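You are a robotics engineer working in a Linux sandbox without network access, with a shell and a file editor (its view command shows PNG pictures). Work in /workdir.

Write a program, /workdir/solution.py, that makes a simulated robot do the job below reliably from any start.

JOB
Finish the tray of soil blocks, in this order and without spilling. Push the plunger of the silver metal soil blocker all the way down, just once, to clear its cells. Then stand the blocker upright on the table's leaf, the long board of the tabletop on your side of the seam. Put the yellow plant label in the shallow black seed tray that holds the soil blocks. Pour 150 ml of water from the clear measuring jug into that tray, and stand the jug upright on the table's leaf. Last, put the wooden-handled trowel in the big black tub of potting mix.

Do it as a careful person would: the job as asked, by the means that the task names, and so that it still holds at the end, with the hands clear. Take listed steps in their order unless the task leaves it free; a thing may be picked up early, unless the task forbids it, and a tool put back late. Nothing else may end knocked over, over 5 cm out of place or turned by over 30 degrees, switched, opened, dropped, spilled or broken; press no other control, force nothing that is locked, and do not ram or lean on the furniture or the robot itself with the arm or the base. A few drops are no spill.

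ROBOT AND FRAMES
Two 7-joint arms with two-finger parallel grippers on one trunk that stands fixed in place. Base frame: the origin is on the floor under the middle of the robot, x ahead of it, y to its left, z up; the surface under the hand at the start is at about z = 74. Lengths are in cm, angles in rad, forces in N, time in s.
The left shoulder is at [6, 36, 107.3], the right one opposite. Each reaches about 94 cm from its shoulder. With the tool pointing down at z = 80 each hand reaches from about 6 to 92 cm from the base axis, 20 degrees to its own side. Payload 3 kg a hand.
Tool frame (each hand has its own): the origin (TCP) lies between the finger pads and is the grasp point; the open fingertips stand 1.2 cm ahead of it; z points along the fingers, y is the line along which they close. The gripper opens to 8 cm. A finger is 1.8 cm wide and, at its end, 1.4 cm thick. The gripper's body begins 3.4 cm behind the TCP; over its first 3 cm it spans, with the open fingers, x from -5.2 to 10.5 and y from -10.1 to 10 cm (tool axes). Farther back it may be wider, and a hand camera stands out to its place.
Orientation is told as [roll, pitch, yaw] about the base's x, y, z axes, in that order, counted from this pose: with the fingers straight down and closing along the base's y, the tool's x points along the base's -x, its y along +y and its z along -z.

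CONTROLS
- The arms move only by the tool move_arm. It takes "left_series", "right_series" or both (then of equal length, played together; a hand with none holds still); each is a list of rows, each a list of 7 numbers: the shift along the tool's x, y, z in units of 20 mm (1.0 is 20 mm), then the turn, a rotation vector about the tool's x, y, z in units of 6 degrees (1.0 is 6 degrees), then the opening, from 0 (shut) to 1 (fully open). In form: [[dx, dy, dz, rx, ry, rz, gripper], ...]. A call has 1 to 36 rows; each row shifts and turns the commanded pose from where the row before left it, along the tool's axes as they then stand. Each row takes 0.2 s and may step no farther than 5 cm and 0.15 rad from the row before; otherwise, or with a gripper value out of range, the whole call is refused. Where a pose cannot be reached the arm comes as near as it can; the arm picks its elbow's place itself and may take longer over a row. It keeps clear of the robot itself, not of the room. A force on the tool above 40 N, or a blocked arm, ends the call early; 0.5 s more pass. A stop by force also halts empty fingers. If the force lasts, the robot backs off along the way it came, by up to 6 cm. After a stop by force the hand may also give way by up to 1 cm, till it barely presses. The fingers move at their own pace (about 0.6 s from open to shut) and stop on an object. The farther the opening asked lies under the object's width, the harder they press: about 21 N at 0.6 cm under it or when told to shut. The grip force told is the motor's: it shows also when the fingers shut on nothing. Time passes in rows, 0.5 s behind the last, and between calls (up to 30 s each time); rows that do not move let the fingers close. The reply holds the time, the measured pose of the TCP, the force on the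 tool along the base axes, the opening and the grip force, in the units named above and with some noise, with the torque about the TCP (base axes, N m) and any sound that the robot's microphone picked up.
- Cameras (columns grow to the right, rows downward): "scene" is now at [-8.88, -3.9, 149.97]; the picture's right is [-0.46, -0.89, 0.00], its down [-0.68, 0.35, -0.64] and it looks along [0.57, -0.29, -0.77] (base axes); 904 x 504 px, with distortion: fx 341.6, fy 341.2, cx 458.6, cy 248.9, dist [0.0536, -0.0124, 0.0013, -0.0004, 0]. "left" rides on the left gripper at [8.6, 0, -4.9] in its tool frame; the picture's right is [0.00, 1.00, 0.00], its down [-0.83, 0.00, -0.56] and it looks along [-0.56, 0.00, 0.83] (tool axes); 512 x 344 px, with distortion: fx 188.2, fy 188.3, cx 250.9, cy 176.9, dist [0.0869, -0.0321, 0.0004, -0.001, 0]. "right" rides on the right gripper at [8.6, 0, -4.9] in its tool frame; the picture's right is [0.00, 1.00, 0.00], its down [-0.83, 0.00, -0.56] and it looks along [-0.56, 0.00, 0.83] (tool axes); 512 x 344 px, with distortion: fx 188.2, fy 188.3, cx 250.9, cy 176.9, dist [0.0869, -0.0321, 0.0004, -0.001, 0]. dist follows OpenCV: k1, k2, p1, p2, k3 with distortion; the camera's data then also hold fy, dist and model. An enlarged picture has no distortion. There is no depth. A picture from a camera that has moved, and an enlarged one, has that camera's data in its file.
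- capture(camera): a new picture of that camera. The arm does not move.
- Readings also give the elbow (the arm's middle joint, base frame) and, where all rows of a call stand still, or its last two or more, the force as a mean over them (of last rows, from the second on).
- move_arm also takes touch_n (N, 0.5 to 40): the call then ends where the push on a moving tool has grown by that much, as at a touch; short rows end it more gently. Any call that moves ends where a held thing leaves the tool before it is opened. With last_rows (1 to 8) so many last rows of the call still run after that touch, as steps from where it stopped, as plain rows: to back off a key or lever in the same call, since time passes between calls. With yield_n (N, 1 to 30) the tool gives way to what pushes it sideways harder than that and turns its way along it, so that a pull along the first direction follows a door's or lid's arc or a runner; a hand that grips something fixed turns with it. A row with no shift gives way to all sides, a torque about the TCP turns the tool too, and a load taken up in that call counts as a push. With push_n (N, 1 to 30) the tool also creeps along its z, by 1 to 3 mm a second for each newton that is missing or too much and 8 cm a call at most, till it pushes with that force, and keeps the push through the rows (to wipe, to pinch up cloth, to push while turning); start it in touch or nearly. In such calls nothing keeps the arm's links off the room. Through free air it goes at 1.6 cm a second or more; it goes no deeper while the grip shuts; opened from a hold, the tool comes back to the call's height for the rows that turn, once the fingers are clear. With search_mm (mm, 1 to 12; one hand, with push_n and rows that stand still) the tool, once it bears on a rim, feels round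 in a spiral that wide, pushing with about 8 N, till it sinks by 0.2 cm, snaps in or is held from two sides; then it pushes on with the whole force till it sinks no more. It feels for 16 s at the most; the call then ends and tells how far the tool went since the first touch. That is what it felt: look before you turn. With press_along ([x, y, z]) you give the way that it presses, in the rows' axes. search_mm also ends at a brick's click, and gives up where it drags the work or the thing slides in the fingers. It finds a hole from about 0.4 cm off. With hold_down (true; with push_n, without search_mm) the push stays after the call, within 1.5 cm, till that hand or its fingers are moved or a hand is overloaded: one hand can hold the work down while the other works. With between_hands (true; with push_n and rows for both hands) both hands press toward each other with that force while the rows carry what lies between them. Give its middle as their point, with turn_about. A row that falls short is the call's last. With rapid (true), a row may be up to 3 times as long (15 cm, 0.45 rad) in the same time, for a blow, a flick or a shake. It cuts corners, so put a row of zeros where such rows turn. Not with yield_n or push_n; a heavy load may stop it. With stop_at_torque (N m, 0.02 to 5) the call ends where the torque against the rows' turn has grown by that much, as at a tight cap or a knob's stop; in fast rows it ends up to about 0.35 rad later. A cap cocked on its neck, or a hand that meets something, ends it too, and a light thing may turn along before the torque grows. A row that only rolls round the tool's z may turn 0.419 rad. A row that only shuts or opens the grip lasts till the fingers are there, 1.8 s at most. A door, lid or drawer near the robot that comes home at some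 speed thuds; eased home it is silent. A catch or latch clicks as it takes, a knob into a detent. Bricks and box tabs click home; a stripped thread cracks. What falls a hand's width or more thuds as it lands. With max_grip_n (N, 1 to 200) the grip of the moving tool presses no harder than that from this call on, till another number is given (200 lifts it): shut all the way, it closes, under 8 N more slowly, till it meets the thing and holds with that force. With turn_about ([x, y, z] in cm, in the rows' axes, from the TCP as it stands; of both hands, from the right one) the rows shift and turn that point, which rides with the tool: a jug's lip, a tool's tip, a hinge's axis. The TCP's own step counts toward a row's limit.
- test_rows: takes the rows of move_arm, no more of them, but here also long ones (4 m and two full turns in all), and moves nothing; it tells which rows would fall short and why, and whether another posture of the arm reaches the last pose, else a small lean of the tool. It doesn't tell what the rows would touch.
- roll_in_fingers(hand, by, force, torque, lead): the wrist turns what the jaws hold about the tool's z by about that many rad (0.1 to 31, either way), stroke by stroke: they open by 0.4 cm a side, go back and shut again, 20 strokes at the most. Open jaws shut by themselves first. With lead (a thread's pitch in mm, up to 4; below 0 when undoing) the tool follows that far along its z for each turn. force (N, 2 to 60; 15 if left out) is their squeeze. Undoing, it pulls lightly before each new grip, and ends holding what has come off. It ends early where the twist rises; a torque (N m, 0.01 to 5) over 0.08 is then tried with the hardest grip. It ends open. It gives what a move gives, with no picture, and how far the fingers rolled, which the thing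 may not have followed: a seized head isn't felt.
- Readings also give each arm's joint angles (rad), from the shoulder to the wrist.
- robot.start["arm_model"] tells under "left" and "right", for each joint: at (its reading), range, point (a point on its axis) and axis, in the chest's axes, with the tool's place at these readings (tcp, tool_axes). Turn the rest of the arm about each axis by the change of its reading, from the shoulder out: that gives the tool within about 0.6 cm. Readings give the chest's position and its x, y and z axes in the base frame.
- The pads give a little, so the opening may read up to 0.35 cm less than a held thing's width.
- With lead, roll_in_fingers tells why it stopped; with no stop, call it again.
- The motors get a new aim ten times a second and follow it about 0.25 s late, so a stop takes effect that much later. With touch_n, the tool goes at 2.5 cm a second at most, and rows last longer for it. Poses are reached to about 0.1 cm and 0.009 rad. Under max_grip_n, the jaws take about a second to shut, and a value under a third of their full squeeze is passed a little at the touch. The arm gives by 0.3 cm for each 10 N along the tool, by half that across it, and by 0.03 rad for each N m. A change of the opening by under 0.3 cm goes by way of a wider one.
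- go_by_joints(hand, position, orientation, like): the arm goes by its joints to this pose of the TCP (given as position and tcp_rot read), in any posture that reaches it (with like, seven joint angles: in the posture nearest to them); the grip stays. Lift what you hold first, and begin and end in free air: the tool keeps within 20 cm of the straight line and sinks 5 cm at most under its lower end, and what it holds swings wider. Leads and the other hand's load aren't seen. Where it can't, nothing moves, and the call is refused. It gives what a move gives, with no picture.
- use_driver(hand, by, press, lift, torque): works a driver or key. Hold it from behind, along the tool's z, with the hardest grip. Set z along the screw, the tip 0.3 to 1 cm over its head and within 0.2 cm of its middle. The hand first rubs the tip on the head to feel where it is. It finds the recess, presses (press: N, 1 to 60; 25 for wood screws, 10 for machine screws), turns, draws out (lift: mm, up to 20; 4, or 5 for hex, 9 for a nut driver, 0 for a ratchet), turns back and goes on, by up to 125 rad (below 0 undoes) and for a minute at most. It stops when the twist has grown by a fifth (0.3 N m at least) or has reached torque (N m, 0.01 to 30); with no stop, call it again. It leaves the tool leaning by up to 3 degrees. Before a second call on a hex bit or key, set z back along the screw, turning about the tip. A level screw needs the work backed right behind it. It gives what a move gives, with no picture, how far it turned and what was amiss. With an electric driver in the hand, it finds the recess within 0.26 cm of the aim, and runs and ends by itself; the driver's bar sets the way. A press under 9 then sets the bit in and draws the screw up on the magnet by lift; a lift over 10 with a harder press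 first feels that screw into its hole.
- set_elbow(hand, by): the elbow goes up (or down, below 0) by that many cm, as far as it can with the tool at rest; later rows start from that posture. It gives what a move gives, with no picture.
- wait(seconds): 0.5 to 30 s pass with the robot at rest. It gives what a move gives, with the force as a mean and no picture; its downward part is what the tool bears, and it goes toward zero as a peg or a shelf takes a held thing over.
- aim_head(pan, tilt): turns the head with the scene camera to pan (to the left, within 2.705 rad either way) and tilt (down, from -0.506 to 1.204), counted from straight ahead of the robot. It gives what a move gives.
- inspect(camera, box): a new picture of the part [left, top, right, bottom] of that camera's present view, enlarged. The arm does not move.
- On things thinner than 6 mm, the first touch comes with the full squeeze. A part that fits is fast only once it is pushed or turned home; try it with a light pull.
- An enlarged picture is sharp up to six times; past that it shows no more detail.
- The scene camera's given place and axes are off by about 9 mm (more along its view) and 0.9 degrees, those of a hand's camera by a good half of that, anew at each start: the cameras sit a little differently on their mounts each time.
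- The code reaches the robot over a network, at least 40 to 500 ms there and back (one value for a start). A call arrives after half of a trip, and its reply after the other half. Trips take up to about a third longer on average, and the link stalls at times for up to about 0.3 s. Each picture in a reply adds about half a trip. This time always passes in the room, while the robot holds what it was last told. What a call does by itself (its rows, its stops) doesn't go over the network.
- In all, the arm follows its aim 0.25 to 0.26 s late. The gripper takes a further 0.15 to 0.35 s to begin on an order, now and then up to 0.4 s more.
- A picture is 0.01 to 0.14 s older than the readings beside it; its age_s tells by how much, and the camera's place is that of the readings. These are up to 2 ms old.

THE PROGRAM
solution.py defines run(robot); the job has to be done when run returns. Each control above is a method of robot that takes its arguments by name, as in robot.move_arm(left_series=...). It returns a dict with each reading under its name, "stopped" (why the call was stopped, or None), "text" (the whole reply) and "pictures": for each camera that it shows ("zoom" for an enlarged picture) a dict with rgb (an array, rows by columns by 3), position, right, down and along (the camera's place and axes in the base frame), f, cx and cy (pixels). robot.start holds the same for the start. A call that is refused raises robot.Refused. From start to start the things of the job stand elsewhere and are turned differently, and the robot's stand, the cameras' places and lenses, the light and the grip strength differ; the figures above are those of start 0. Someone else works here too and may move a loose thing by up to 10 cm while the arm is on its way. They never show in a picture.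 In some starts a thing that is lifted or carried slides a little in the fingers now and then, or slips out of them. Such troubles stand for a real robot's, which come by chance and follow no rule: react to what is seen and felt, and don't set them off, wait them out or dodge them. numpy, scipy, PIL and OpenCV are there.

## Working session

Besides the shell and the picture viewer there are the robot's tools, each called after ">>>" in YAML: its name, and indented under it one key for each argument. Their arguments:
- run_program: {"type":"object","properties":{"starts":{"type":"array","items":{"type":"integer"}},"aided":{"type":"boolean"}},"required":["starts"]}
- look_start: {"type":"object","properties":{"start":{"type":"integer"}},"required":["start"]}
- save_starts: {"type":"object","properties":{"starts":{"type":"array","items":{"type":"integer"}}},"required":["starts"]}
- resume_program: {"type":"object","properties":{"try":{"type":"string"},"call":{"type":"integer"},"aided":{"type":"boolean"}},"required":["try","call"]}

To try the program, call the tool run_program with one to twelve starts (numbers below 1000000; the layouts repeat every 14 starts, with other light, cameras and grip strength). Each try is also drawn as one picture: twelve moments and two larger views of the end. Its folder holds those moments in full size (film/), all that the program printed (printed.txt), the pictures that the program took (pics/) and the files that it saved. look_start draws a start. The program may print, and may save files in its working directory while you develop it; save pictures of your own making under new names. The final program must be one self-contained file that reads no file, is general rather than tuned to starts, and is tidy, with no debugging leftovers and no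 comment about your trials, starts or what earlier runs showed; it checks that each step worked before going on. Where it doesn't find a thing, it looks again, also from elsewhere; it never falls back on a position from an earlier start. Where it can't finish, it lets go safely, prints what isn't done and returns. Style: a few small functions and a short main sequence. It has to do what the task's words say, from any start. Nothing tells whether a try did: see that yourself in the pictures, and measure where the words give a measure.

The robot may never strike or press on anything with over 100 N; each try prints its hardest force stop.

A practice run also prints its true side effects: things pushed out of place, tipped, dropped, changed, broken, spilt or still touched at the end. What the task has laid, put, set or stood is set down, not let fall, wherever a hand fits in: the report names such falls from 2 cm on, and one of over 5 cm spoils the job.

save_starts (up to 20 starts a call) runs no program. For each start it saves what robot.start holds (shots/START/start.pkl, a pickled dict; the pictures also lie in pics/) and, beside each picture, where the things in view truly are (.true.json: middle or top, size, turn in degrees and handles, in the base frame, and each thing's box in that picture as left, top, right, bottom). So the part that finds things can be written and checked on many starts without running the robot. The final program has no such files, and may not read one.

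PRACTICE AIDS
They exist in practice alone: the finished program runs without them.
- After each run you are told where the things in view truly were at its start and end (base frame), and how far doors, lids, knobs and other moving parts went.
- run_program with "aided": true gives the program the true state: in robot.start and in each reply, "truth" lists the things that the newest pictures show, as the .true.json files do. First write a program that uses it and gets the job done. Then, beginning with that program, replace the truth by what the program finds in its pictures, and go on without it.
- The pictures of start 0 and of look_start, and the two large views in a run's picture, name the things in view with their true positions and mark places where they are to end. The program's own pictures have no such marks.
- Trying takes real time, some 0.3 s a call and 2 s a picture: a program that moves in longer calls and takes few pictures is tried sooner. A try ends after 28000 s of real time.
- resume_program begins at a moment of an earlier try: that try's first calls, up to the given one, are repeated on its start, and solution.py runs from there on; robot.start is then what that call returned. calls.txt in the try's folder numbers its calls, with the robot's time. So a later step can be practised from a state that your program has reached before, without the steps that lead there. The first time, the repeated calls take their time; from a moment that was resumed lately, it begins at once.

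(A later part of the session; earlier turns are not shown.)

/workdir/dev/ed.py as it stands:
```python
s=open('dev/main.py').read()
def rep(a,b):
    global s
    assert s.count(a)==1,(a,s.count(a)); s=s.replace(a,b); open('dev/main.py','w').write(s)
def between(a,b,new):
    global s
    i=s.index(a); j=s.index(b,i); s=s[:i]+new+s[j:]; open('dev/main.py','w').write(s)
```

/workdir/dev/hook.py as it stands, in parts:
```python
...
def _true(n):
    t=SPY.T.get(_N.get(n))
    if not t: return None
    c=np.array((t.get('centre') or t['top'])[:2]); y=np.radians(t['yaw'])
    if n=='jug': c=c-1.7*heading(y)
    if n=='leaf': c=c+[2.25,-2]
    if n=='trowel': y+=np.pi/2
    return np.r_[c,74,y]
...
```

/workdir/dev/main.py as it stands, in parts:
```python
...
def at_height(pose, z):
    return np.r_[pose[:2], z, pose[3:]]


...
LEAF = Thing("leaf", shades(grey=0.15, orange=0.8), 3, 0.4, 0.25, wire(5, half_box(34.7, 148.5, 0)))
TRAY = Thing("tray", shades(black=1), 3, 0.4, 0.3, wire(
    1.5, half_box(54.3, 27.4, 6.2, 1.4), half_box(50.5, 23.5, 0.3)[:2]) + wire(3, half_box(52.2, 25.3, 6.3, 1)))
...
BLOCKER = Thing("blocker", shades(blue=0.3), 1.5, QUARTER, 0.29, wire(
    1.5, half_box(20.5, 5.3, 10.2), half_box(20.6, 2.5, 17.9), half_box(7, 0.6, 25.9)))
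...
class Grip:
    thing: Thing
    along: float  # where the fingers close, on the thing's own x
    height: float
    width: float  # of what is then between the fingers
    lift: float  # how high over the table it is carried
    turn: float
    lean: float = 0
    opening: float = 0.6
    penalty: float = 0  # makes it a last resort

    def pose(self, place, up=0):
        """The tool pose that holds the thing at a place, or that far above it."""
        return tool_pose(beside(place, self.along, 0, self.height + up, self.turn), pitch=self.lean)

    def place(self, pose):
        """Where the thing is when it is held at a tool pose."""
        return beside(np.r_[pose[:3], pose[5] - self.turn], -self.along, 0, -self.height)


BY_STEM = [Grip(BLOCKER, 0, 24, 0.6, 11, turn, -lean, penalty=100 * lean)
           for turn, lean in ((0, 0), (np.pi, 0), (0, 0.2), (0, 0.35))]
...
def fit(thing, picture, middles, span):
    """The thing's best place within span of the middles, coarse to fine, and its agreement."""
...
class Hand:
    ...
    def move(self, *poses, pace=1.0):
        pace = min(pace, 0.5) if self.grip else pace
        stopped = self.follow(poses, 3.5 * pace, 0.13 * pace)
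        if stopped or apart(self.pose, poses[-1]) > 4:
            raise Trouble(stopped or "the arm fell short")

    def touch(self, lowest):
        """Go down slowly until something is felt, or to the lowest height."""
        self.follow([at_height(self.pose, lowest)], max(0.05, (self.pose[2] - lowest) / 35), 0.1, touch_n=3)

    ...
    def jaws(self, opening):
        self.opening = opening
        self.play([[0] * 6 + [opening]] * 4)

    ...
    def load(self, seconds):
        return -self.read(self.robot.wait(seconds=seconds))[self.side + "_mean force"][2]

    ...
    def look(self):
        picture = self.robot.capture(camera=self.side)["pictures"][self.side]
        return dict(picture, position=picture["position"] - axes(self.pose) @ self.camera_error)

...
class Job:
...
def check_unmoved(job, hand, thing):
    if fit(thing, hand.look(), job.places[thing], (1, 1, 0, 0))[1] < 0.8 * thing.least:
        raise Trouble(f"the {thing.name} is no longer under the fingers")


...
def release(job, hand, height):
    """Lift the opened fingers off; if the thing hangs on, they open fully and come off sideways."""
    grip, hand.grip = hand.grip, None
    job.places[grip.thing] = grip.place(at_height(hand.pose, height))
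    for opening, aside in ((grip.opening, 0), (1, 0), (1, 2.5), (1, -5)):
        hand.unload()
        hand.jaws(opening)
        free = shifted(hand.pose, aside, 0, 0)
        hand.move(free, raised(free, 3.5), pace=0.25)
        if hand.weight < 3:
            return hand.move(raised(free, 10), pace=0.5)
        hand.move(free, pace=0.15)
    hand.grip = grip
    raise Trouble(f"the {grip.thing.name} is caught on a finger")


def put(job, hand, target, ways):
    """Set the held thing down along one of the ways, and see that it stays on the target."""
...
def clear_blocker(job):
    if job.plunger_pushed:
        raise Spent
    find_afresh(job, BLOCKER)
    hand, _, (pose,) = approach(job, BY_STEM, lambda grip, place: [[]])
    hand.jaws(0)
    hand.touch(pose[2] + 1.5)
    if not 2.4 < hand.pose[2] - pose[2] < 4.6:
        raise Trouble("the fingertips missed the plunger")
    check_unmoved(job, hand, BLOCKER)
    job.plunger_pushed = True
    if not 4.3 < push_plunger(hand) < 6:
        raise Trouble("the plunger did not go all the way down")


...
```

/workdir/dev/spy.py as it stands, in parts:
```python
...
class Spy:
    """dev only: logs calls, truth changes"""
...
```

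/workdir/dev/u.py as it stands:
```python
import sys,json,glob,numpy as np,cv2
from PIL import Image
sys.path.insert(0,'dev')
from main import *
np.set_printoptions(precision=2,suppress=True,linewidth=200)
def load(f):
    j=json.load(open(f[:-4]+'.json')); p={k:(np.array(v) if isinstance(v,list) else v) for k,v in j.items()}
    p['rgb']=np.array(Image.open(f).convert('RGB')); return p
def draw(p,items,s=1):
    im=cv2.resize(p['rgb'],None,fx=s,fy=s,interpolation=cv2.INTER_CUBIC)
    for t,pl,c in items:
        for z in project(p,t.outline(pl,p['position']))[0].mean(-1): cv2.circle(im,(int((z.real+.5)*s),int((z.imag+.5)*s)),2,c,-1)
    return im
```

View /tmp/m.png

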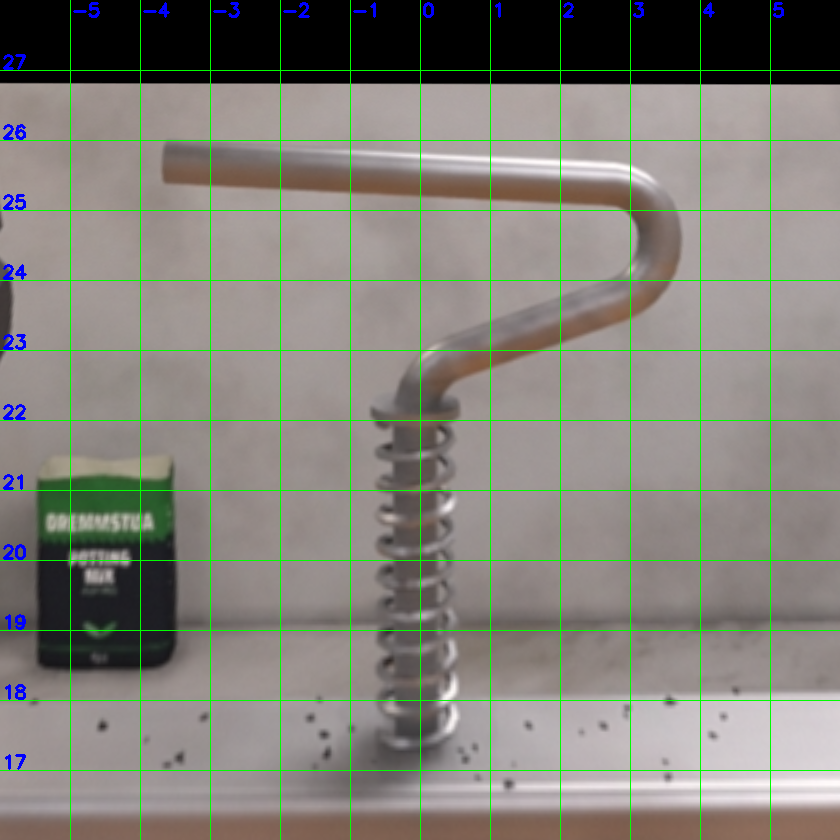

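```bash
cd /workdir && cat > dev/e19.py <<'E'

def run(robot):
    global SPY
    SPY=Spy(robot); job=Job(SPY); h=job.hands[0]; h.opening=0; h.grip=BY_STEM[0]; h.source=np.array([74.3,6.8,98,0,0,0.])
    job.places.update({LEAF:np.array([42.2,23,74,0.]),TRAY:np.array([86.3,6,74,-.07])}); job.missing-={LEAF,TRAY,BLOCKER}
    put(job,h,LEAF,ways_to_leaf_end)
    for z,dx,lean in [(24,-.5,0),(23.6,-.5,0),(23.2,0,0),(22.9,0,0),(22.5,0,0),(22.1,0,0),(21.6,0,0),(21,0,0),(22.8,-.7,0),(22.8,.8,0),(22.5,0,-.2),(22.5,0,-.35)]:
        h.look(); t=_true('blocker'); p=np.r_[t[0]+dx,t[1],74+z,0,lean,0]
        h.move(at_height(p,99),pace=.3); s=h.touch(p[2]); h.jaws(0); w=h.load(.5)
        print(z,dx,lean,'-> z %.2f gap %.2f load %.1f'%(h.pose[2]-74,h.gap,w),bool(s),t)
        h.jaws(.6)
E
./mke e19
```

```text
(no output)
```

>>> resume_program:
  try: "040_start181"
  call: 47
  aided: true

```text
start 181: the program ran to its end; ended at 349 s after 90 calls; force stops 0; side effects: blocker plunger is still touched; picture: runs/046_start181/film.png
truly, at the start (base frame, cm): soil blocker plunger middle [74.4, 6.8, 85.1], slid to -0.0 (shut 0.0, open 5.3); soil blocker middle [74.3, 6.8, 83.2], turned -180.0 degrees; table leaf top [40.0, 25.0, 74.0], turned 180.0 degrees; plant label middle [32.2, 24.1, 74.1], turned -178.0 degrees; seed tray middle [86.3, 6.0, 77.2], turned 176.0 degrees; measuring jug middle [37.5, -7.7, 81.2], turned 29.0 degrees; garden trowel middle [38.1, -29.7, 74.6], turned -90.0 degrees; mixing tub middle [84.9, -29.5, 81.8], turned 178.0 degrees
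truly, at the end (base frame, cm): soil blocker plunger middle [40.4, 69.0, 84.5], slid to 0.11 (shut 0.0, open 5.3); soil blocker middle [40.4, 69.0, 82.7], turned -180.0 degrees; table leaf top [40.0, 25.0, 74.0], turned 180.0 degrees; plant label middle [32.2, 24.1, 74.1], turned -178.0 degrees; seed tray middle [86.3, 6.0, 77.2], turned 176.0 degrees; measuring jug middle [37.5, -7.7, 81.2], turned 29.0 degrees; garden trowel middle [38.1, -29.7, 74.6], turned -90.0 degrees; mixing tub middle [84.9, -29.5, 81.8], turned 178.0 degrees; mouldy soil block middle [57.0, 86.0, 76.1], turned -160.0 degrees; vermiculite cup middle [70.0, 77.0, 78.3], turned 180.0 degrees; seed dish middle [72.0, 61.0, 75.3], turned 180.0 degrees; plastic plant pot middle [71.0, 91.0, 78.5], turned 180.0 degrees
truly, parts that move: soil blocker plunger slides from 0 (shut) to 53 (open) mm: -0 at the start, -0 to 1.5 on the way, 1.1 at the end
24 -0.5 0 -> z 24.09 gap 0.02 load -2.5 False [40.1  69.   74.   -3.14]
23.6 -0.5 0 -> z 23.58 gap 0.59 load 0.0 False [40.4  69.   74.   -3.14]
23.2 0 0 -> z 23.18 gap 0.62 load 0.0 False [40.4  69.   74.   -3.14]
22.9 0 0 -> z 22.89 gap 0.62 load 0.3 False [40.4  69.   74.   -3.14]
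22.5 0 0 -> z 22.43 gap 0.61 load -0.2 False [40.4  69.   74.   -3.14]
22.1 0 0 -> z 22.23 gap 0.63 load -2.8 False [40.4  69.   74.   -3.14]
21.6 0 0 -> z 22.31 gap 0.60 load -2.6 False [40.4  69.   74.   -3.14]
21 0 0 -> z 22.31 gap 0.61 load -2.7 False [40.4  69.   74.   -3.14]
22.8 -0.7 0 -> z 22.78 gap 0.61 load -0.1 False [40.4  69.   74.   -3.14]
22.8 0.8 0 -> z 22.77 gap 0.60 load 0.1 False [40.4  69.   74.   -3.14]
22.5 0 -0.2 -> z 22.61 gap 0.63 load -2.7 False [40.4  69.   74.   -3.14]
22.5 0 -0.35 -> z 23.02 gap 0.63 load -2.8 False [40.4  69.   74.   -3.14]
```

```bash
cd /workdir && python3 - <<'E'
import sys; sys.path.insert(0,'dev')
from ed import *
rep('''Grip(BLOCKER, 0, 24, 0.6, 11, turn, -lean, penalty=100 * lean)''','''Grip(BLOCKER, 0.25 * np.cos(turn), 23.3, 0.6, 11, turn, -lean, penalty=100 * lean)''')
rep('''    hand.touch(pose[2] + 1.5)
    if not 2.4 < hand.pose[2] - pose[2] < 4.6:''','''    hand.touch(pose[2] + 2.2)
    if not 3.1 < hand.pose[2] - pose[2] < 5.3:''')
rep('''    """Lift the opened fingers off; if the thing hangs on, they open fully and come off sideways."""''',
    '''    """Let go and lift the fingers off; if the thing hangs on, they open fully and come off sideways."""''')
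E
cp dev/main.py solution.py; python3 -c "import solution"; rm -rf __pycache__; awk 'length>120' solution.py; diff dev/main_v6.py solution.py | grep -c '^[<>]'
```

```text
74
```

>>> run_program:
  starts: [181,187,163,170,179]

```text
start 181: the program ran to its end; ended at 779 s after 221 calls; force stops 1, the hardest at 40 N; side effects: none; picture: runs/047_start181/film.png
truly, at the start (base frame, cm): soil blocker plunger middle [74.4, 6.8, 85.1], slid to -0.0 (shut 0.0, open 5.3); soil blocker middle [74.3, 6.8, 83.2], turned -180.0 degrees; table leaf top [40.0, 25.0, 74.0], turned 180.0 degrees; plant label middle [32.2, 24.1, 74.1], turned -178.0 degrees; seed tray middle [86.3, 6.0, 77.2], turned 176.0 degrees; measuring jug middle [37.5, -7.7, 81.2], turned 29.0 degrees; garden trowel middle [38.1, -29.7, 74.6], turned -90.0 degrees; mixing tub middle [84.9, -29.5, 81.8], turned 178.0 degrees
truly, at the end (base frame, cm): soil blocker plunger middle [40.6, 69.3, 84.7], slid to -0.0 (shut 0.0, open 5.3); soil blocker middle [40.6, 69.3, 82.7], turned -179.0 degrees; table leaf top [40.0, 25.0, 74.0], turned 180.0 degrees; seed tray middle [86.3, 6.0, 77.2], turned 176.0 degrees; measuring jug middle [41.7, 40.5, 81.2], turned 32.0 degrees; garden trowel middle [75.8, -29.5, 82.9], turned -92.0 degrees; mixing tub middle [84.9, -29.5, 81.8], turned 178.0 degrees
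truly, parts that move: soil blocker plunger slides from 0 (shut) to 53 (open) mm: -0 at the start, -0 to 53 on the way, -0 at the end
stand_blocker: the arm fell short
Poured 151 ml.
All done.

start 187: the program ran to its end; ended at 704 s after 245 calls; force stops 1, the hardest at 40 N; side effects: none; picture: runs/047_start187/film.png
truly, at the start (base frame, cm): soil blocker plunger middle [74.4, 6.8, 85.1], slid to -0.0 (shut 0.0, open 5.3); soil blocker middle [74.3, 6.8, 83.2], turned -180.0 degrees; table leaf top [40.0, 25.0, 74.0], turned -180.0 degrees; plant label middle [37.6, 27.0, 74.1], turned 118.0 degrees; seed tray middle [86.3, 6.0, 77.2], turned 176.0 degrees; measuring jug middle [33.0, 1.7, 81.2], turned 143.0 degrees; garden trowel middle [38.1, -29.7, 74.6], turned -90.0 degrees; mixing tub middle [84.9, -29.5, 81.8], turned 178.0 degrees
truly, at the end (base frame, cm): soil blocker plunger middle [40.2, 69.8, 84.7], slid to -0.0 (shut 0.0, open 5.3); soil blocker middle [40.2, 69.8, 82.7], turned -180.0 degrees; table leaf top [40.0, 25.0, 74.0], turned -180.0 degrees; seed tray middle [86.3, 6.0, 77.2], turned 176.0 degrees; measuring jug middle [41.8, 41.2, 81.2], turned 39.0 degrees; garden trowel middle [75.9, -29.3, 83.0], turned -120.0 degrees; mixing tub middle [84.9, -29.5, 81.8], turned 178.0 degrees
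truly, parts that move: soil blocker plunger slides from 0 (shut) to 53 (open) mm: -0 at the start, -0 to 53 on the way, -0 at the end
Poured 154 ml.
lay_trowel: the trowel is no longer under the fingers
lay_trowel: the trowel is no longer under the fingers
All done.

start 163: the program ran to its end; ended at 694 s after 217 calls; force stops 1, the hardest at 40 N; side effects: none; picture: runs/047_start163/film.png
truly, at the start (base frame, cm): soil blocker plunger middle [69.4, 11.8, 85.1], slid to -0.0 (shut 0.0, open 5.3); soil blocker middle [69.3, 11.8, 83.2], turned -180.0 degrees; table leaf top [35.0, 30.0, 74.0], turned 180.0 degrees; plant label middle [42.2, 26.1, 74.1], turned -116.0 degrees; seed tray middle [81.3, 11.0, 77.2], turned 176.0 degrees; measuring jug middle [32.4, -8.9, 81.2], turned -59.0 degrees; garden trowel middle [33.1, -24.7, 74.6], turned -90.0 degrees; mixing tub middle [79.9, -24.5, 81.8], turned 178.0 degrees
truly, at the end (base frame, cm): soil blocker plunger middle [35.3, 74.4, 84.7], slid to -0.0 (shut 0.0, open 5.3); soil blocker middle [35.2, 74.4, 82.7], turned -176.0 degrees; table leaf top [35.0, 30.0, 74.0], turned 180.0 degrees; seed tray middle [81.4, 11.0, 77.2], turned 176.0 degrees; measuring jug middle [36.5, 45.5, 81.2], turned 27.0 degrees; garden trowel middle [70.8, -24.5, 83.0], turned -121.0 degrees; mixing tub middle [79.9, -24.5, 81.8], turned 178.0 degrees
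truly, parts that move: soil blocker plunger slides from 0 (shut) to 53 (open) mm: -0 at the start, -0 to 53 on the way, -0 at the end
Poured 142 ml.
lay_trowel: the trowel is no longer under the fingers
lay_trowel: the fingers missed the trowel
All done.

start 170: the program ran to its end; ended at 679 s after 226 calls; force stops 1, the hardest at 40 N; side effects: none; picture: runs/047_start170/film.png
truly, at the start (base frame, cm): soil blocker plunger middle [74.4, 11.8, 85.1], slid to -0.0 (shut 0.0, open 5.3); soil blocker middle [74.3, 11.8, 83.2], turned -180.0 degrees; table leaf top [40.0, 30.0, 74.0], turned 180.0 degrees; plant label middle [42.5, 42.6, 74.1], turned -55.0 degrees; seed tray middle [86.3, 11.0, 77.2], turned 176.0 degrees; measuring jug middle [33.1, -7.5, 81.2], turned 0.0 degrees; garden trowel middle [38.1, -24.7, 74.6], turned -90.0 degrees; mixing tub middle [84.9, -24.5, 81.8], turned 178.0 degrees
truly, at the end (base frame, cm): soil blocker plunger middle [40.1, 74.5, 84.7], slid to -0.0 (shut 0.0, open 5.3); soil blocker middle [40.0, 74.5, 82.7], turned 180.0 degrees; table leaf top [40.0, 30.0, 74.0], turned 180.0 degrees; seed tray middle [86.4, 11.0, 77.2], turned 176.0 degrees; measuring jug middle [41.3, 45.6, 81.2], turned 33.0 degrees; garden trowel middle [75.8, -24.2, 83.0], turned -91.0 degrees; mixing tub middle [84.9, -24.5, 81.8], turned 178.0 degrees
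truly, parts that move: soil blocker plunger slides from 0 (shut) to 53 (open) mm: -0 at the start, -0 to 53 on the way, -0 at the end
lay_label: the label slipped out
lay_label: the fingers missed the label
Poured 142 ml.
All done.

start 179: the program ran to its end; ended at 839 s after 266 calls; force stops 2, the hardest at 40 N; side effects: none; picture: runs/047_start179/film.png
truly, at the start (base frame, cm): soil blocker plunger middle [69.4, 21.8, 85.1], slid to -0.0 (shut 0.0, open 5.3); soil blocker middle [69.3, 21.8, 83.2], turned -180.0 degrees; table leaf top [35.0, 40.0, 74.0], turned -180.0 degrees; plant label middle [22.7, 23.3, 74.1], turned 72.0 degrees; seed tray middle [81.3, 21.0, 77.2], turned 176.0 degrees; measuring jug middle [26.5, 1.3, 81.2], turned 121.0 degrees; garden trowel middle [33.1, -14.7, 74.6], turned -90.0 degrees; mixing tub middle [79.9, -14.5, 81.8], turned 178.0 degrees
truly, at the end (base frame, cm): soil blocker plunger middle [35.0, 84.2, 84.7], slid to -0.0 (shut 0.0, open 5.3); soil blocker middle [34.9, 84.2, 82.7], turned -179.0 degrees; table leaf top [35.0, 40.0, 74.0], turned -180.0 degrees; seed tray middle [81.4, 21.0, 77.2], turned 176.0 degrees; measuring jug middle [37.0, 55.3, 81.2], turned 34.0 degrees; garden trowel middle [70.6, -14.0, 83.0], turned -91.0 degrees; mixing tub middle [79.9, -14.5, 81.8], turned 178.0 degrees
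truly, parts that move: soil blocker plunger slides from 0 (shut) to 53 (open) mm: -0 at the start, -0 to 53 on the way, -0 at the end
lay_label: no arm can make the move with the label
Poured 148 ml.
lay_trowel: the trowel is no longer under the fingers
All done.
```

```bash
cd /workdir; sed -n 28,72p runs/047_start181/calls.txt | sed 's/ s / /' | tr '\n' ';'; echo; ls -l --time-style=full-iso runs/047*/film.png runs/040*/film.png | awk '{print $7,$9}' | cut -c1-8,19- | tr '\n' ' '; python3 - <<'E'
import glob,json
from PIL import Image
fs=sorted(glob.glob('runs/047_start181/pics/*left.png'))[5:13]
fs+=sorted(glob.glob('runs/047_start187/pics/*right.png'))[2:10]
M=Image.new('RGB',(1536,1032))
for k,f in enumerate(fs):
    print(f[-22:],json.load(open(f[:-4]+'.json'))['position'])
    M.paste(Image.open(f).resize((384,258)),(k%4*384,k//4*258))
M.save('/tmp/m.png')
E
```

```text
28 73.6 move_arm;29 74.0 capture;30 80.4 move_arm;31 81.5 go_by_joints;32 82.9 aim_head;33 83.3 capture;34 84.6 test_rows;35 92.7 move_arm;36 93.1 capture;37 94.2 test_rows;38 94.6 test_rows;39 95.0 test_rows;40 96.2 move_arm;41 98.6 move_arm;42 99.0 capture;43 105.5 move_arm;44 106.9 go_by_joints;45 108.3 aim_head;46 108.6 capture;47 110.0 test_rows;48 115.5 move_arm;49 115.9 capture;50 117.0 test_rows;51 118.3 move_arm;52 126.4 move_arm;53 134.5 move_arm;54 134.8 capture;55 137.5 move_arm;56 139.8 move_arm;57 141.9 move_arm;58 142.3 test_rows;59 150.4 move_arm;60 155.2 move_arm;61 159.3 move_arm;62 161.2 wait;63 162.7 move_arm;64 164.5 wait;65 167.6 move_arm;66 169.7 move_arm;67 171.4 move_arm;68 171.8 capture;69 174.3 move_arm;70 174.7 capture;71 179.3 move_arm;72 180.7 go_by_joints;
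00:00:00 runs/040_start180/film.png 00:00:00 runs/040_start181/film.png 00:00:00 runs/040_start182/film.png 00:00:00 runs/040_start183/film.png 00:00:00 runs/040_start184/film.png 00:00:00 runs/040_start185/film.png 00:00:00 runs/040_start186/film.png 00:00:00 runs/040_start187/film.png 00:00:00 runs/040_start188/film.png 00:00:00 runs/040_start190/film.png 00:00:00 runs/040_start191/film.png 00:00:00 runs/040_start192/film.png 00:00:00 runs/047_start163/film.png 00:00:00 runs/047_start170/film.png 00:00:00 runs/047_start179/film.png 00:00:00 runs/047_start181/film.png 00:00:00 runs/047_start187/film.png t181/pics/037_left.png [56.04, 6.92, 114.88]
t181/pics/046_left.png [68.55, 6.66, 112.77]
t181/pics/053_left.png [56.21, 6.71, 114.81]
t181/pics/062_left.png [68.44, 6.57, 112.38]
t181/pics/069_left.png [66.07, 6.88, 102.27]
t181/pics/087_left.png [31.48, 69.49, 113.89]
t181/pics/089_left.png [21.57, 69.12, 114.65]
t181/pics/096_left.png [52.41, 7.25, 114.73]
187/pics/224_right.png [54.07, -30.64, 115.04]
187/pics/227_right.png [31.18, -31.22, 89.77]
187/pics/230_right.png [27.96, -29.87, 89.73]
187/pics/235_right.png [27.93, -29.78, 80.26]
187/pics/242_right.png [48.01, -28.58, 114.76]
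187/pics/245_right.png [31.03, -31.17, 90.12]
187/pics/248_right.png [27.81, -29.81, 89.66]
187/pics/253_right.png [28.0, -29.94, 80.29]
```

View /tmp/m.png

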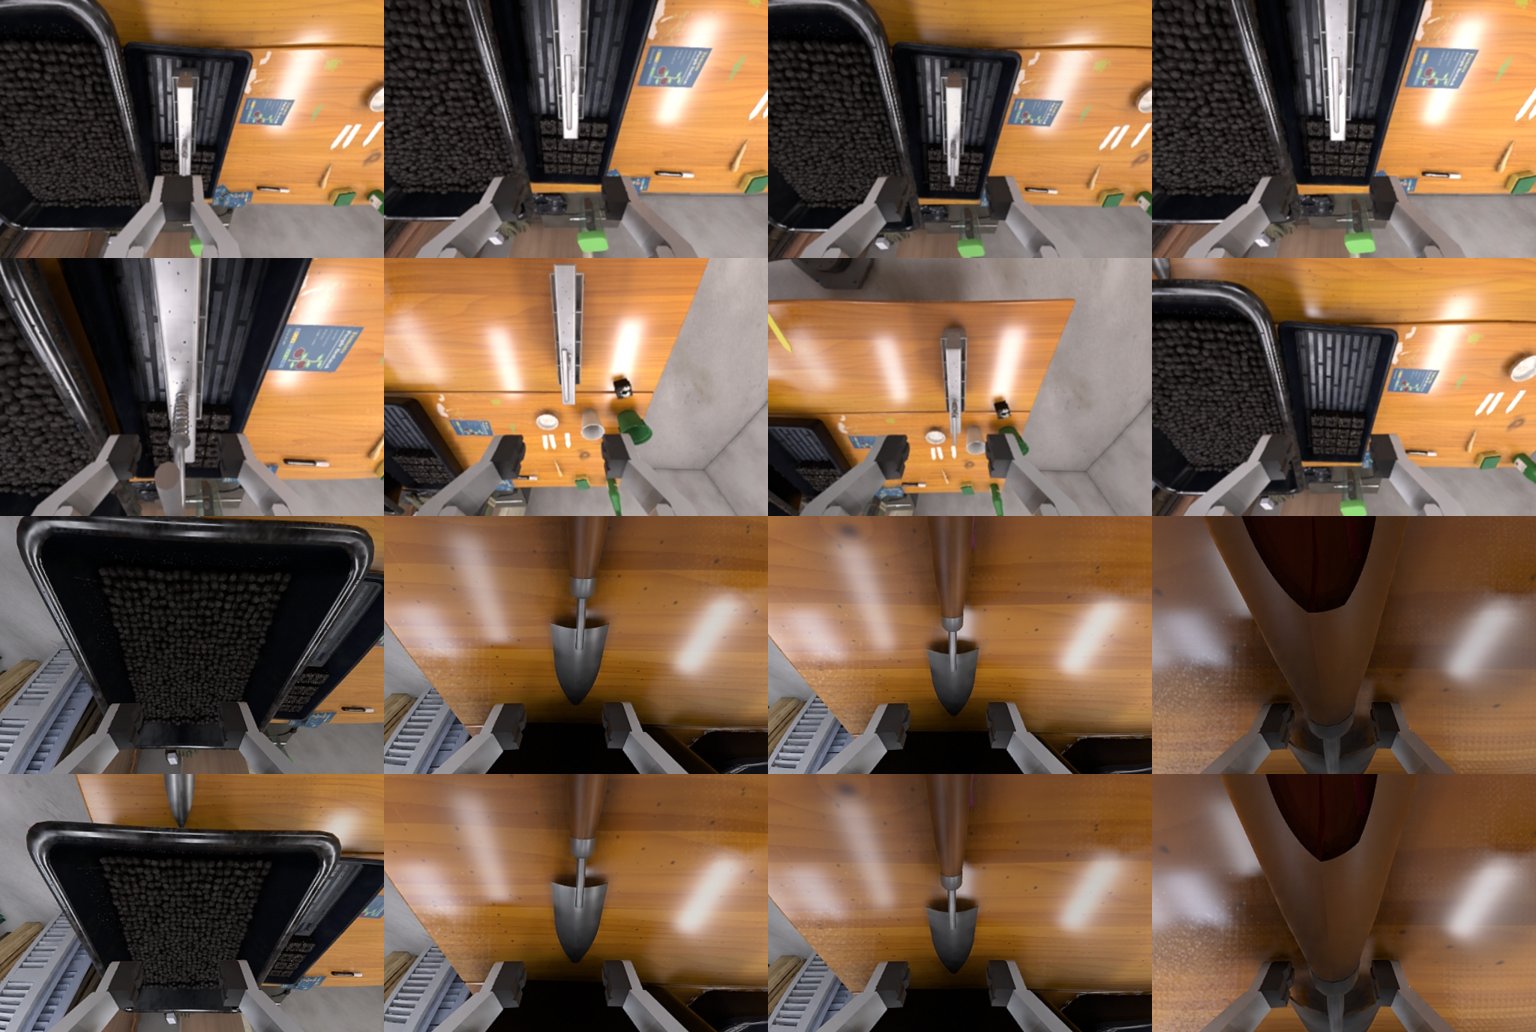

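```bash
cd /workdir && cp dev/main.py dev/main_v7.py && python3 - <<'E'
import sys; sys.path.insert(0,'dev')
from ed import *
rep('penalty=100 * lean','penalty=10 * lean')
rep('''    penalty: float = 0  # makes it a last resort''','''    penalty: float = 0  # added to the cost of a plan that uses it''')
rep('''    if fit(thing, hand.look(), job.places[thing], (1, 1, 0, 0))[1] < 0.8 * thing.least:
''','''    """From so close only part of the thing shows, so less agreement is asked, and less with each retry."""
    least = thing.least * 0.8 ** max(1, len(job.failed_grips))
    if fit(thing, hand.look(), job.places[thing], (1, 1, 0, 0))[1] < least:
''')
E
cp dev/main.py solution.py; python3 -c "import solution"; rm -rf __pycache__; awk 'length>120' solution.py
```

```text
(no output)
```

>>> run_program:
  starts: [193,195,196,197,198,199,201,202,203,204,205,208]

```text
start 193: the program ran to its end; ended at 711 s after 278 calls; force stops 2, the hardest at 40 N; side effects: none; picture: runs/048_start193/film.png
truly, at the start (base frame, cm): soil blocker plunger middle [69.4, 21.8, 85.1], slid to -0.0 (shut 0.0, open 5.3); soil blocker middle [69.3, 21.8, 83.2], turned -180.0 degrees; table leaf top [35.0, 40.0, 74.0], turned -180.0 degrees; plant label middle [22.7, 23.3, 74.1], turned 72.0 degrees; seed tray middle [81.3, 21.0, 77.2], turned 176.0 degrees; measuring jug middle [26.5, 1.3, 81.2], turned 121.0 degrees; garden trowel middle [33.1, -14.7, 74.6], turned -90.0 degrees; mixing tub middle [79.9, -14.5, 81.8], turned 178.0 degrees
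truly, at the end (base frame, cm): soil blocker plunger middle [34.8, 84.7, 84.7], slid to -0.0 (shut 0.0, open 5.3); soil blocker middle [34.7, 84.7, 82.7], turned 180.0 degrees; table leaf top [35.0, 40.0, 74.0], turned -180.0 degrees; seed tray middle [81.3, 21.0, 77.2], turned 176.0 degrees; measuring jug middle [36.0, 55.9, 81.2], turned 35.0 degrees; garden trowel middle [72.2, -14.4, 83.0], turned -90.0 degrees; mixing tub middle [79.9, -14.5, 81.8], turned 178.0 degrees
truly, parts that move: soil blocker plunger slides from 0 (shut) to 53 (open) mm: -0 at the start, -0 to 53 on the way, -0 at the end
lay_label: no arm can make the move with the label
lay_label: no arm can make the move with the label
Poured 152 ml.
All done.

start 195: the program ran to its end; ended at 659 s after 201 calls; force stops 1, the hardest at 40 N; side effects: none; picture: runs/048_start195/film.png
truly, at the start (base frame, cm): soil blocker plunger middle [74.4, 6.8, 85.1], slid to -0.0 (shut 0.0, open 5.3); soil blocker middle [74.3, 6.8, 83.2], turned -180.0 degrees; table leaf top [40.0, 25.0, 74.0], turned -180.0 degrees; plant label middle [32.2, 24.1, 74.1], turned -178.0 degrees; seed tray middle [86.3, 6.0, 77.2], turned 176.0 degrees; measuring jug middle [37.5, -7.7, 81.2], turned 29.0 degrees; garden trowel middle [38.1, -29.7, 74.6], turned -90.0 degrees; mixing tub middle [84.9, -29.5, 81.8], turned 178.0 degrees
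truly, at the end (base frame, cm): soil blocker plunger middle [40.0, 69.3, 84.7], slid to -0.0 (shut 0.0, open 5.3); soil blocker middle [39.9, 69.3, 82.7], turned -179.0 degrees; table leaf top [40.0, 25.0, 74.0], turned -180.0 degrees; seed tray middle [86.3, 6.0, 77.2], turned 176.0 degrees; measuring jug middle [41.6, 40.4, 81.2], turned 34.0 degrees; garden trowel middle [77.1, -29.6, 83.0], turned -93.0 degrees; mixing tub middle [84.9, -29.5, 81.8], turned 178.0 degrees
truly, parts that move: soil blocker plunger slides from 0 (shut) to 53 (open) mm: -0 at the start, -0 to 53 on the way, -0 at the end
Poured 143 ml.
All done.

start 196: the program ran to its end; ended at 754 s after 244 calls; force stops 3, the hardest at 40 N; side effects: none; picture: runs/048_start196/film.png
truly, at the start (base frame, cm): soil blocker plunger middle [69.4, 1.8, 85.1], slid to -0.0 (shut 0.0, open 5.3); soil blocker middle [69.3, 1.8, 83.2], turned -180.0 degrees; table leaf top [35.0, 20.0, 74.0], turned -180.0 degrees; plant label middle [27.6, 17.9, 74.1], turned -97.0 degrees; seed tray middle [81.3, 1.0, 77.2], turned 176.0 degrees; measuring jug middle [35.0, -6.6, 81.2], turned -108.0 degrees; garden trowel middle [33.1, -34.7, 74.6], turned -90.0 degrees; mixing tub middle [79.9, -34.5, 81.8], turned 178.0 degrees
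truly, at the end (base frame, cm): soil blocker plunger middle [36.7, 65.0, 84.7], slid to -0.0 (shut 0.0, open 5.3); soil blocker middle [36.6, 65.0, 82.7], turned -179.0 degrees; table leaf top [35.0, 20.0, 74.0], turned -180.0 degrees; seed tray middle [81.3, 1.0, 77.2], turned 176.0 degrees; measuring jug middle [39.6, 36.5, 81.2], turned 15.0 degrees; garden trowel middle [70.5, -34.5, 82.9], turned -92.0 degrees; mixing tub middle [79.9, -34.5, 81.8], turned 178.0 degrees
truly, parts that move: soil blocker plunger slides from 0 (shut) to 53 (open) mm: -0 at the start, -0 to 53 on the way, -0 at the end
lay_label: no arm can make the move with the label
Poured 160 ml.
All done.

start 197: the program ran to its end; ended at 704 s after 215 calls; force stops 0; side effects: none; picture: runs/048_start197/film.png
truly, at the start (base frame, cm): soil blocker plunger middle [74.4, 6.8, 85.1], slid to -0.0 (shut 0.0, open 5.3); soil blocker middle [74.3, 6.8, 83.2], turned -180.0 degrees; table leaf top [40.0, 25.0, 74.0], turned 180.0 degrees; plant label middle [43.2, 42.0, 74.1], turned 59.0 degrees; seed tray middle [86.3, 6.0, 77.2], turned 176.0 degrees; measuring jug middle [32.8, -16.0, 81.2], turned 171.0 degrees; garden trowel middle [38.1, -29.7, 74.6], turned -90.0 degrees; mixing tub middle [84.9, -29.5, 81.8], turned 178.0 degrees
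truly, at the end (base frame, cm): soil blocker plunger middle [40.1, 69.4, 84.7], slid to -0.0 (shut 0.0, open 5.3); soil blocker middle [40.1, 69.4, 82.7], turned 180.0 degrees; table leaf top [40.0, 25.0, 74.0], turned 180.0 degrees; seed tray middle [86.3, 6.0, 77.2], turned 176.0 degrees; measuring jug middle [41.6, 40.5, 81.2], turned 32.0 degrees; garden trowel middle [75.7, -29.1, 83.0], turned -93.0 degrees; mixing tub middle [84.9, -29.5, 81.8], turned 178.0 degrees
truly, parts that move: soil blocker plunger slides from 0 (shut) to 53 (open) mm: -0 at the start, -0 to 53 on the way, -0 at the end
lay_label: the label is no longer under the fingers
Poured 145 ml.
All done.

start 198: the program ran to its end; ended at 731 s after 241 calls; force stops 1, the hardest at 40 N; side effects: none; picture: runs/048_start198/film.png
truly, at the start (base frame, cm): soil blocker plunger middle [74.4, 11.8, 85.1], slid to -0.0 (shut 0.0, open 5.3); soil blocker middle [74.3, 11.8, 83.2], turned -180.0 degrees; table leaf top [40.0, 30.0, 74.0], turned 180.0 degrees; plant label middle [42.5, 42.6, 74.1], turned -55.0 degrees; seed tray middle [86.3, 11.0, 77.2], turned 176.0 degrees; measuring jug middle [33.1, -7.5, 81.2], turned 0.0 degrees; garden trowel middle [38.1, -24.7, 74.6], turned -90.0 degrees; mixing tub middle [84.9, -24.5, 81.8], turned 178.0 degrees
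truly, at the end (base frame, cm): soil blocker plunger middle [40.8, 74.7, 84.7], slid to -0.0 (shut 0.0, open 5.3); soil blocker middle [40.7, 74.7, 82.7], turned -178.0 degrees; table leaf top [40.0, 30.0, 74.0], turned 180.0 degrees; plant label middle [73.1, 8.8, 74.5], turned -93.0 degrees; seed tray middle [86.3, 11.0, 77.2], turned 176.0 degrees; measuring jug middle [43.0, 46.2, 81.2], turned 37.0 degrees; garden trowel middle [75.6, -24.4, 82.9], turned -93.0 degrees; mixing tub middle [84.9, -24.5, 81.8], turned 178.0 degrees
truly, parts that move: soil blocker plunger slides from 0 (shut) to 53 (open) mm: -0 at the start, -0 to 53 on the way, -0 at the end
lay_label: the label slipped out
lay_label: the label slipped out
Poured 152 ml.
All done.

start 199: the program ran to its end; ended at 663 s after 200 calls; force stops 0; side effects: none; picture: runs/048_start199/film.png
truly, at the start (base frame, cm): soil blocker plunger middle [69.4, 11.8, 85.1], slid to -0.0 (shut 0.0, open 5.3); soil blocker middle [69.3, 11.8, 83.2], turned -180.0 degrees; table leaf top [35.0, 30.0, 74.0], turned 180.0 degrees; plant label middle [31.2, 12.2, 74.1], turned -89.0 degrees; seed tray middle [81.3, 11.0, 77.2], turned 176.0 degrees; measuring jug middle [28.9, -9.2, 81.2], turned -40.0 degrees; garden trowel middle [33.1, -24.7, 74.6], turned -90.0 degrees; mixing tub middle [79.9, -24.5, 81.8], turned 178.0 degrees
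truly, at the end (base frame, cm): soil blocker plunger middle [35.0, 74.2, 84.7], slid to -0.0 (shut 0.0, open 5.3); soil blocker middle [35.0, 74.2, 82.7], turned -180.0 degrees; table leaf top [35.0, 30.0, 74.0], turned 180.0 degrees; plant label middle [67.8, 8.1, 74.5], turned -94.0 degrees; seed tray middle [81.3, 11.0, 77.2], turned 176.0 degrees; measuring jug middle [36.3, 45.4, 81.2], turned 31.0 degrees; garden trowel middle [70.9, -24.1, 83.0], turned -93.0 degrees; mixing tub middle [79.9, -24.5, 81.8], turned 178.0 degrees
truly, parts that move: soil blocker plunger slides from 0 (shut) to 53 (open) mm: -0 at the start, -0 to 53 on the way, -0 at the end
Poured 142 ml.
All done.

start 201: the program ran to its end; ended at 680 s after 192 calls; force stops 0; side effects: none; picture: runs/048_start201/film.png
truly, at the start (base frame, cm): soil blocker plunger middle [74.4, 6.8, 85.1], slid to -0.0 (shut 0.0, open 5.3); soil blocker middle [74.3, 6.8, 83.2], turned -180.0 degrees; table leaf top [40.0, 25.0, 74.0], turned 180.0 degrees; plant label middle [37.6, 27.0, 74.1], turned 118.0 degrees; seed tray middle [86.3, 6.0, 77.2], turned 176.0 degrees; measuring jug middle [33.0, 1.7, 81.2], turned 143.0 degrees; garden trowel middle [38.1, -29.7, 74.6], turned -90.0 degrees; mixing tub middle [84.9, -29.5, 81.8], turned 178.0 degrees
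truly, at the end (base frame, cm): soil blocker plunger middle [39.2, 69.5, 84.7], slid to -0.0 (shut 0.0, open 5.3); soil blocker middle [39.1, 69.5, 82.7], turned -180.0 degrees; table leaf top [40.0, 25.0, 74.0], turned 180.0 degrees; seed tray middle [86.3, 6.0, 77.2], turned 176.0 degrees; measuring jug middle [40.5, 40.7, 81.2], turned 32.0 degrees; garden trowel middle [75.8, -29.7, 83.0], turned -93.0 degrees; mixing tub middle [84.9, -29.5, 81.8], turned 178.0 degrees
truly, parts that move: soil blocker plunger slides from 0 (shut) to 53 (open) mm: -0 at the start, -0 to 53 on the way, -0 at the end
Poured 154 ml.
All done.

start 202: the program ran to its end; ended at 700 s after 200 calls; force stops 1, the hardest at 40 N; side effects: none; picture: runs/048_start202/film.png
truly, at the start (base frame, cm): soil blocker plunger middle [74.4, 11.8, 85.1], slid to -0.0 (shut 0.0, open 5.3); soil blocker middle [74.3, 11.8, 83.2], turned -180.0 degrees; table leaf top [40.0, 30.0, 74.0], turned 180.0 degrees; plant label middle [35.2, 43.9, 74.1], turned -9.0 degrees; seed tray middle [86.3, 11.0, 77.2], turned 176.0 degrees; measuring jug middle [36.0, 1.4, 81.2], turned 68.0 degrees; garden trowel middle [38.1, -24.7, 74.6], turned -90.0 degrees; mixing tub middle [84.9, -24.5, 81.8], turned 178.0 degrees
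truly, at the end (base frame, cm): soil blocker plunger middle [39.7, 74.6, 84.7], slid to -0.0 (shut 0.0, open 5.3); soil blocker middle [39.7, 74.6, 82.7], turned -180.0 degrees; table leaf top [40.0, 30.0, 74.0], turned 180.0 degrees; seed tray middle [86.3, 11.0, 77.2], turned 176.0 degrees; measuring jug middle [41.7, 45.9, 81.2], turned 35.0 degrees; garden trowel middle [75.5, -24.4, 82.9], turned -92.0 degrees; mixing tub middle [84.9, -24.5, 81.8], turned 178.0 degrees
truly, parts that move: soil blocker plunger slides from 0 (shut) to 53 (open) mm: -0 at the start, -0 to 53 on the way, -0 at the end
Poured 153 ml.
All done.

start 203: the program ran to its end; ended at 679 s after 188 calls; force stops 0; side effects: none; picture: runs/048_start203/film.png
truly, at the start (base frame, cm): soil blocker plunger middle [69.4, 11.8, 85.1], slid to -0.0 (shut 0.0, open 5.3); soil blocker middle [69.3, 11.8, 83.2], turned -180.0 degrees; table leaf top [35.0, 30.0, 74.0], turned 180.0 degrees; plant label middle [48.1, 33.3, 74.1], turned 174.0 degrees; seed tray middle [81.3, 11.0, 77.2], turned 176.0 degrees; measuring jug middle [29.2, -9.2, 81.2], turned -10.0 degrees; garden trowel middle [33.1, -24.7, 74.6], turned -90.0 degrees; mixing tub middle [79.9, -24.5, 81.8], turned 178.0 degrees
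truly, at the end (base frame, cm): soil blocker plunger middle [34.9, 74.4, 84.7], slid to -0.0 (shut 0.0, open 5.3); soil blocker middle [34.8, 74.4, 82.7], turned -179.0 degrees; table leaf top [35.0, 30.0, 74.0], turned 180.0 degrees; seed tray middle [81.3, 11.0, 77.2], turned 176.0 degrees; measuring jug middle [37.0, 45.6, 81.2], turned 30.0 degrees; garden trowel middle [70.6, -24.3, 82.9], turned -91.0 degrees; mixing tub middle [79.9, -24.5, 81.8], turned 178.0 degrees
truly, parts that move: soil blocker plunger slides from 0 (shut) to 53 (open) mm: -0 at the start, -0 to 53 on the way, -0 at the end
Poured 143 ml.
All done.

start 204: the program ran to its end; ended at 749 s after 260 calls; force stops 1, the hardest at 40 N; side effects: none; picture: runs/048_start204/film.png
truly, at the start (base frame, cm): soil blocker plunger middle [69.4, 6.8, 85.1], slid to -0.0 (shut 0.0, open 5.3); soil blocker middle [69.3, 6.8, 83.2], turned -180.0 degrees; table leaf top [35.0, 25.0, 74.0], turned 180.0 degrees; plant label middle [36.8, 38.7, 74.1], turned -80.0 degrees; seed tray middle [81.3, 6.0, 77.2], turned 176.0 degrees; measuring jug middle [28.8, -15.7, 81.2], turned 98.0 degrees; garden trowel middle [33.1, -29.7, 74.6], turned -90.0 degrees; mixing tub middle [79.9, -29.5, 81.8], turned 178.0 degrees
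truly, at the end (base frame, cm): soil blocker plunger middle [35.2, 69.5, 84.7], slid to -0.0 (shut 0.0, open 5.3); soil blocker middle [35.2, 69.5, 82.7], turned -179.0 degrees; table leaf top [35.0, 25.0, 74.0], turned 180.0 degrees; seed tray middle [81.3, 6.0, 77.2], turned 176.0 degrees; measuring jug middle [36.1, 40.5, 81.2], turned 34.0 degrees; garden trowel middle [70.8, -29.1, 83.0], turned -92.0 degrees; mixing tub middle [79.9, -29.5, 81.8], turned 178.0 degrees
truly, parts that move: soil blocker plunger slides from 0 (shut) to 53 (open) mm: -0 at the start, -0 to 53 on the way, -0 at the end
stand_blocker: the blocker slipped out
lay_label: the label is no longer under the fingers
lay_label: the label slipped out
Poured 152 ml.
All done.

start 205: the program ran to its end; ended at 743 s after 225 calls; force stops 1, the hardest at 40 N; side effects: none; picture: runs/048_start205/film.png
truly, at the start (base frame, cm): soil blocker plunger middle [69.4, 11.8, 85.1], slid to -0.0 (shut 0.0, open 5.3); soil blocker middle [69.3, 11.8, 83.2], turned -180.0 degrees; table leaf top [35.0, 30.0, 74.0], turned 180.0 degrees; plant label middle [42.2, 26.1, 74.1], turned -116.0 degrees; seed tray middle [81.3, 11.0, 77.2], turned 176.0 degrees; measuring jug middle [32.4, -8.9, 81.2], turned -59.0 degrees; garden trowel middle [33.1, -24.7, 74.6], turned -90.0 degrees; mixing tub middle [79.9, -24.5, 81.8], turned 178.0 degrees
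truly, at the end (base frame, cm): soil blocker plunger middle [34.8, 74.8, 84.7], slid to -0.0 (shut 0.0, open 5.3); soil blocker middle [34.8, 74.8, 82.7], turned 179.0 degrees; table leaf top [35.0, 30.0, 74.0], turned 180.0 degrees; seed tray middle [81.3, 11.0, 77.2], turned 176.0 degrees; measuring jug middle [37.1, 46.5, 81.2], turned 34.0 degrees; garden trowel middle [70.3, -24.3, 82.9], turned -91.0 degrees; mixing tub middle [79.9, -24.5, 81.8], turned 178.0 degrees
truly, parts that move: soil blocker plunger slides from 0 (shut) to 53 (open) mm: -0 at the start, -0 to 53 on the way, -0 at the end
stand_blocker: the blocker slipped out
Poured 151 ml.
All done.

start 208: the program ran to its end; ended at 618 s after 182 calls; force stops 1, the hardest at 40 N; side effects: none; picture: runs/048_start208/film.png
truly, at the start (base frame, cm): soil blocker plunger middle [69.4, 11.8, 85.1], slid to -0.0 (shut 0.0, open 5.3); soil blocker middle [69.3, 11.8, 83.2], turned -180.0 degrees; table leaf top [35.0, 30.0, 74.0], turned 180.0 degrees; plant label middle [47.3, 40.0, 74.1], turned -150.0 degrees; seed tray middle [81.3, 11.0, 77.2], turned 176.0 degrees; measuring jug middle [31.1, 8.3, 81.2], turned -95.0 degrees; garden trowel middle [33.1, -24.7, 74.6], turned -90.0 degrees; mixing tub middle [79.9, -24.5, 81.8], turned 178.0 degrees
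truly, at the end (base frame, cm): soil blocker plunger middle [34.5, 74.4, 84.7], slid to -0.0 (shut 0.0, open 5.3); soil blocker middle [34.4, 74.4, 82.7], turned -179.0 degrees; table leaf top [35.0, 30.0, 74.0], turned 180.0 degrees; seed tray middle [81.3, 11.0, 77.2], turned 176.0 degrees; measuring jug middle [36.2, 45.9, 81.2], turned 27.0 degrees; garden trowel middle [70.5, -24.4, 82.9], turned -92.0 degrees; mixing tub middle [79.9, -24.5, 81.8], turned 178.0 degrees
truly, parts that move: soil blocker plunger slides from 0 (shut) to 53 (open) mm: -0 at the start, -0 to 53 on the way, -0 at the end
Poured 153 ml.
All done.
```

```bash
cd /workdir && python3 - <<'E'
import glob
from PIL import Image, ImageDraw
runs=sorted(glob.glob('runs/048_*'))
M=Image.new('RGB',(1680,1120))
for k,r in enumerate(runs):
    im=Image.open(sorted(glob.glob(r+'/film/*.png'))[-1]).convert('RGB').crop((60,50,560,300)).resize((560,280),Image.LANCZOS)
    ImageDraw.Draw(im).text((5,5),r[-3:],fill=(0,255,0)); M.paste(im,(k%3*560,k//3*280))
M.save('/tmp/m.png')
E
python3 dev/level.py $(ls runs | grep ^048) | cut -c1-220; ls runs/048_start193/pics/*.png | xargs -n1 basename | tr '\n' ' '
```

```text
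048_start193 [('234', 4.19, 3.97, 5.57, 0.21), ('290', 4.13, 2.77, 5.09, 0.53)] ml 107
048_start195 [('147', 4.2, 4.0, 5.4, 0.54), ('208', 4.13, 2.75, 5.1, 0.53)] ml 108
048_start196 [('192', 4.22, 3.96, 5.46, 0.57), ('257', 4.13, 2.63, 5.15, 0.53)] ml 118
048_start197 [('158', 4.12, 4.03, 5.24, 0.51), ('163', 4.11, 3.95, 5.28, 0.49), ('222', 4.02, 2.68, 4.97, 0.54)] ml 111
048_start198 [('249', 3.98, 2.65, 4.93, 0.55)] ml None
048_start199 [('136', 4.06, 3.69, 5.28, 0.35), ('139', 4.04, 3.88, 5.16, 0.25), ('208', 3.99, 2.71, 4.91, 0.55)] ml 80
048_start201 [('130', 4.07, 3.92, 5.26, 0.54), ('202', 4.03, 2.73, 4.96, 0.53)] ml 98
048_start202 [('145', 4.07, 3.81, 5.32, 0.58), ('209', 4.02, 2.69, 4.95, 0.53)] ml 93
048_start203 [('132', 4.13, 3.82, 5.32, 0.31), ('198', 4.07, 2.74, 5.04, 0.55)] ml 91
048_start204 [('213', 4.02, 3.76, 5.29, 0.46), ('273', 3.95, 2.62, 4.87, 0.48)] ml 92
048_start205 [('173', 4.06, 4.06, 5.17, 0.64), ('237', 3.99, 2.66, 4.91, 0.59)] ml 112
048_start208 [('129', 3.99, 3.87, 5.16, 0.51), ('190', 3.94, 2.65, 4.87, 0.5)] ml 96
000_left.png 000_right.png 000_scene.png 006_left.png 007_right.png 009_scene.png 012_left.png 017_scene.png 020_left.png 027_left.png 037_left.png 042_scene.png 046_left.png 053_left.png 073_left.png 076_left.png 081_scene.png 083_left.png 095_left.png 108_left.png 118_scene.png 128_scene.png 130_left.png 133_left.png 139_left.png 148_scene.png 151_left.png 164_scene.png 166_left.png 172_left.png 181_left.png 190_scene.png 193_left.png 199_left.png 226_left.png 231_scene.png 234_left.png 240_left.png 248_left.png 290_left.png 294_scene.png 296_right.png 299_right.png 304_right.png 316_right.png 
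```

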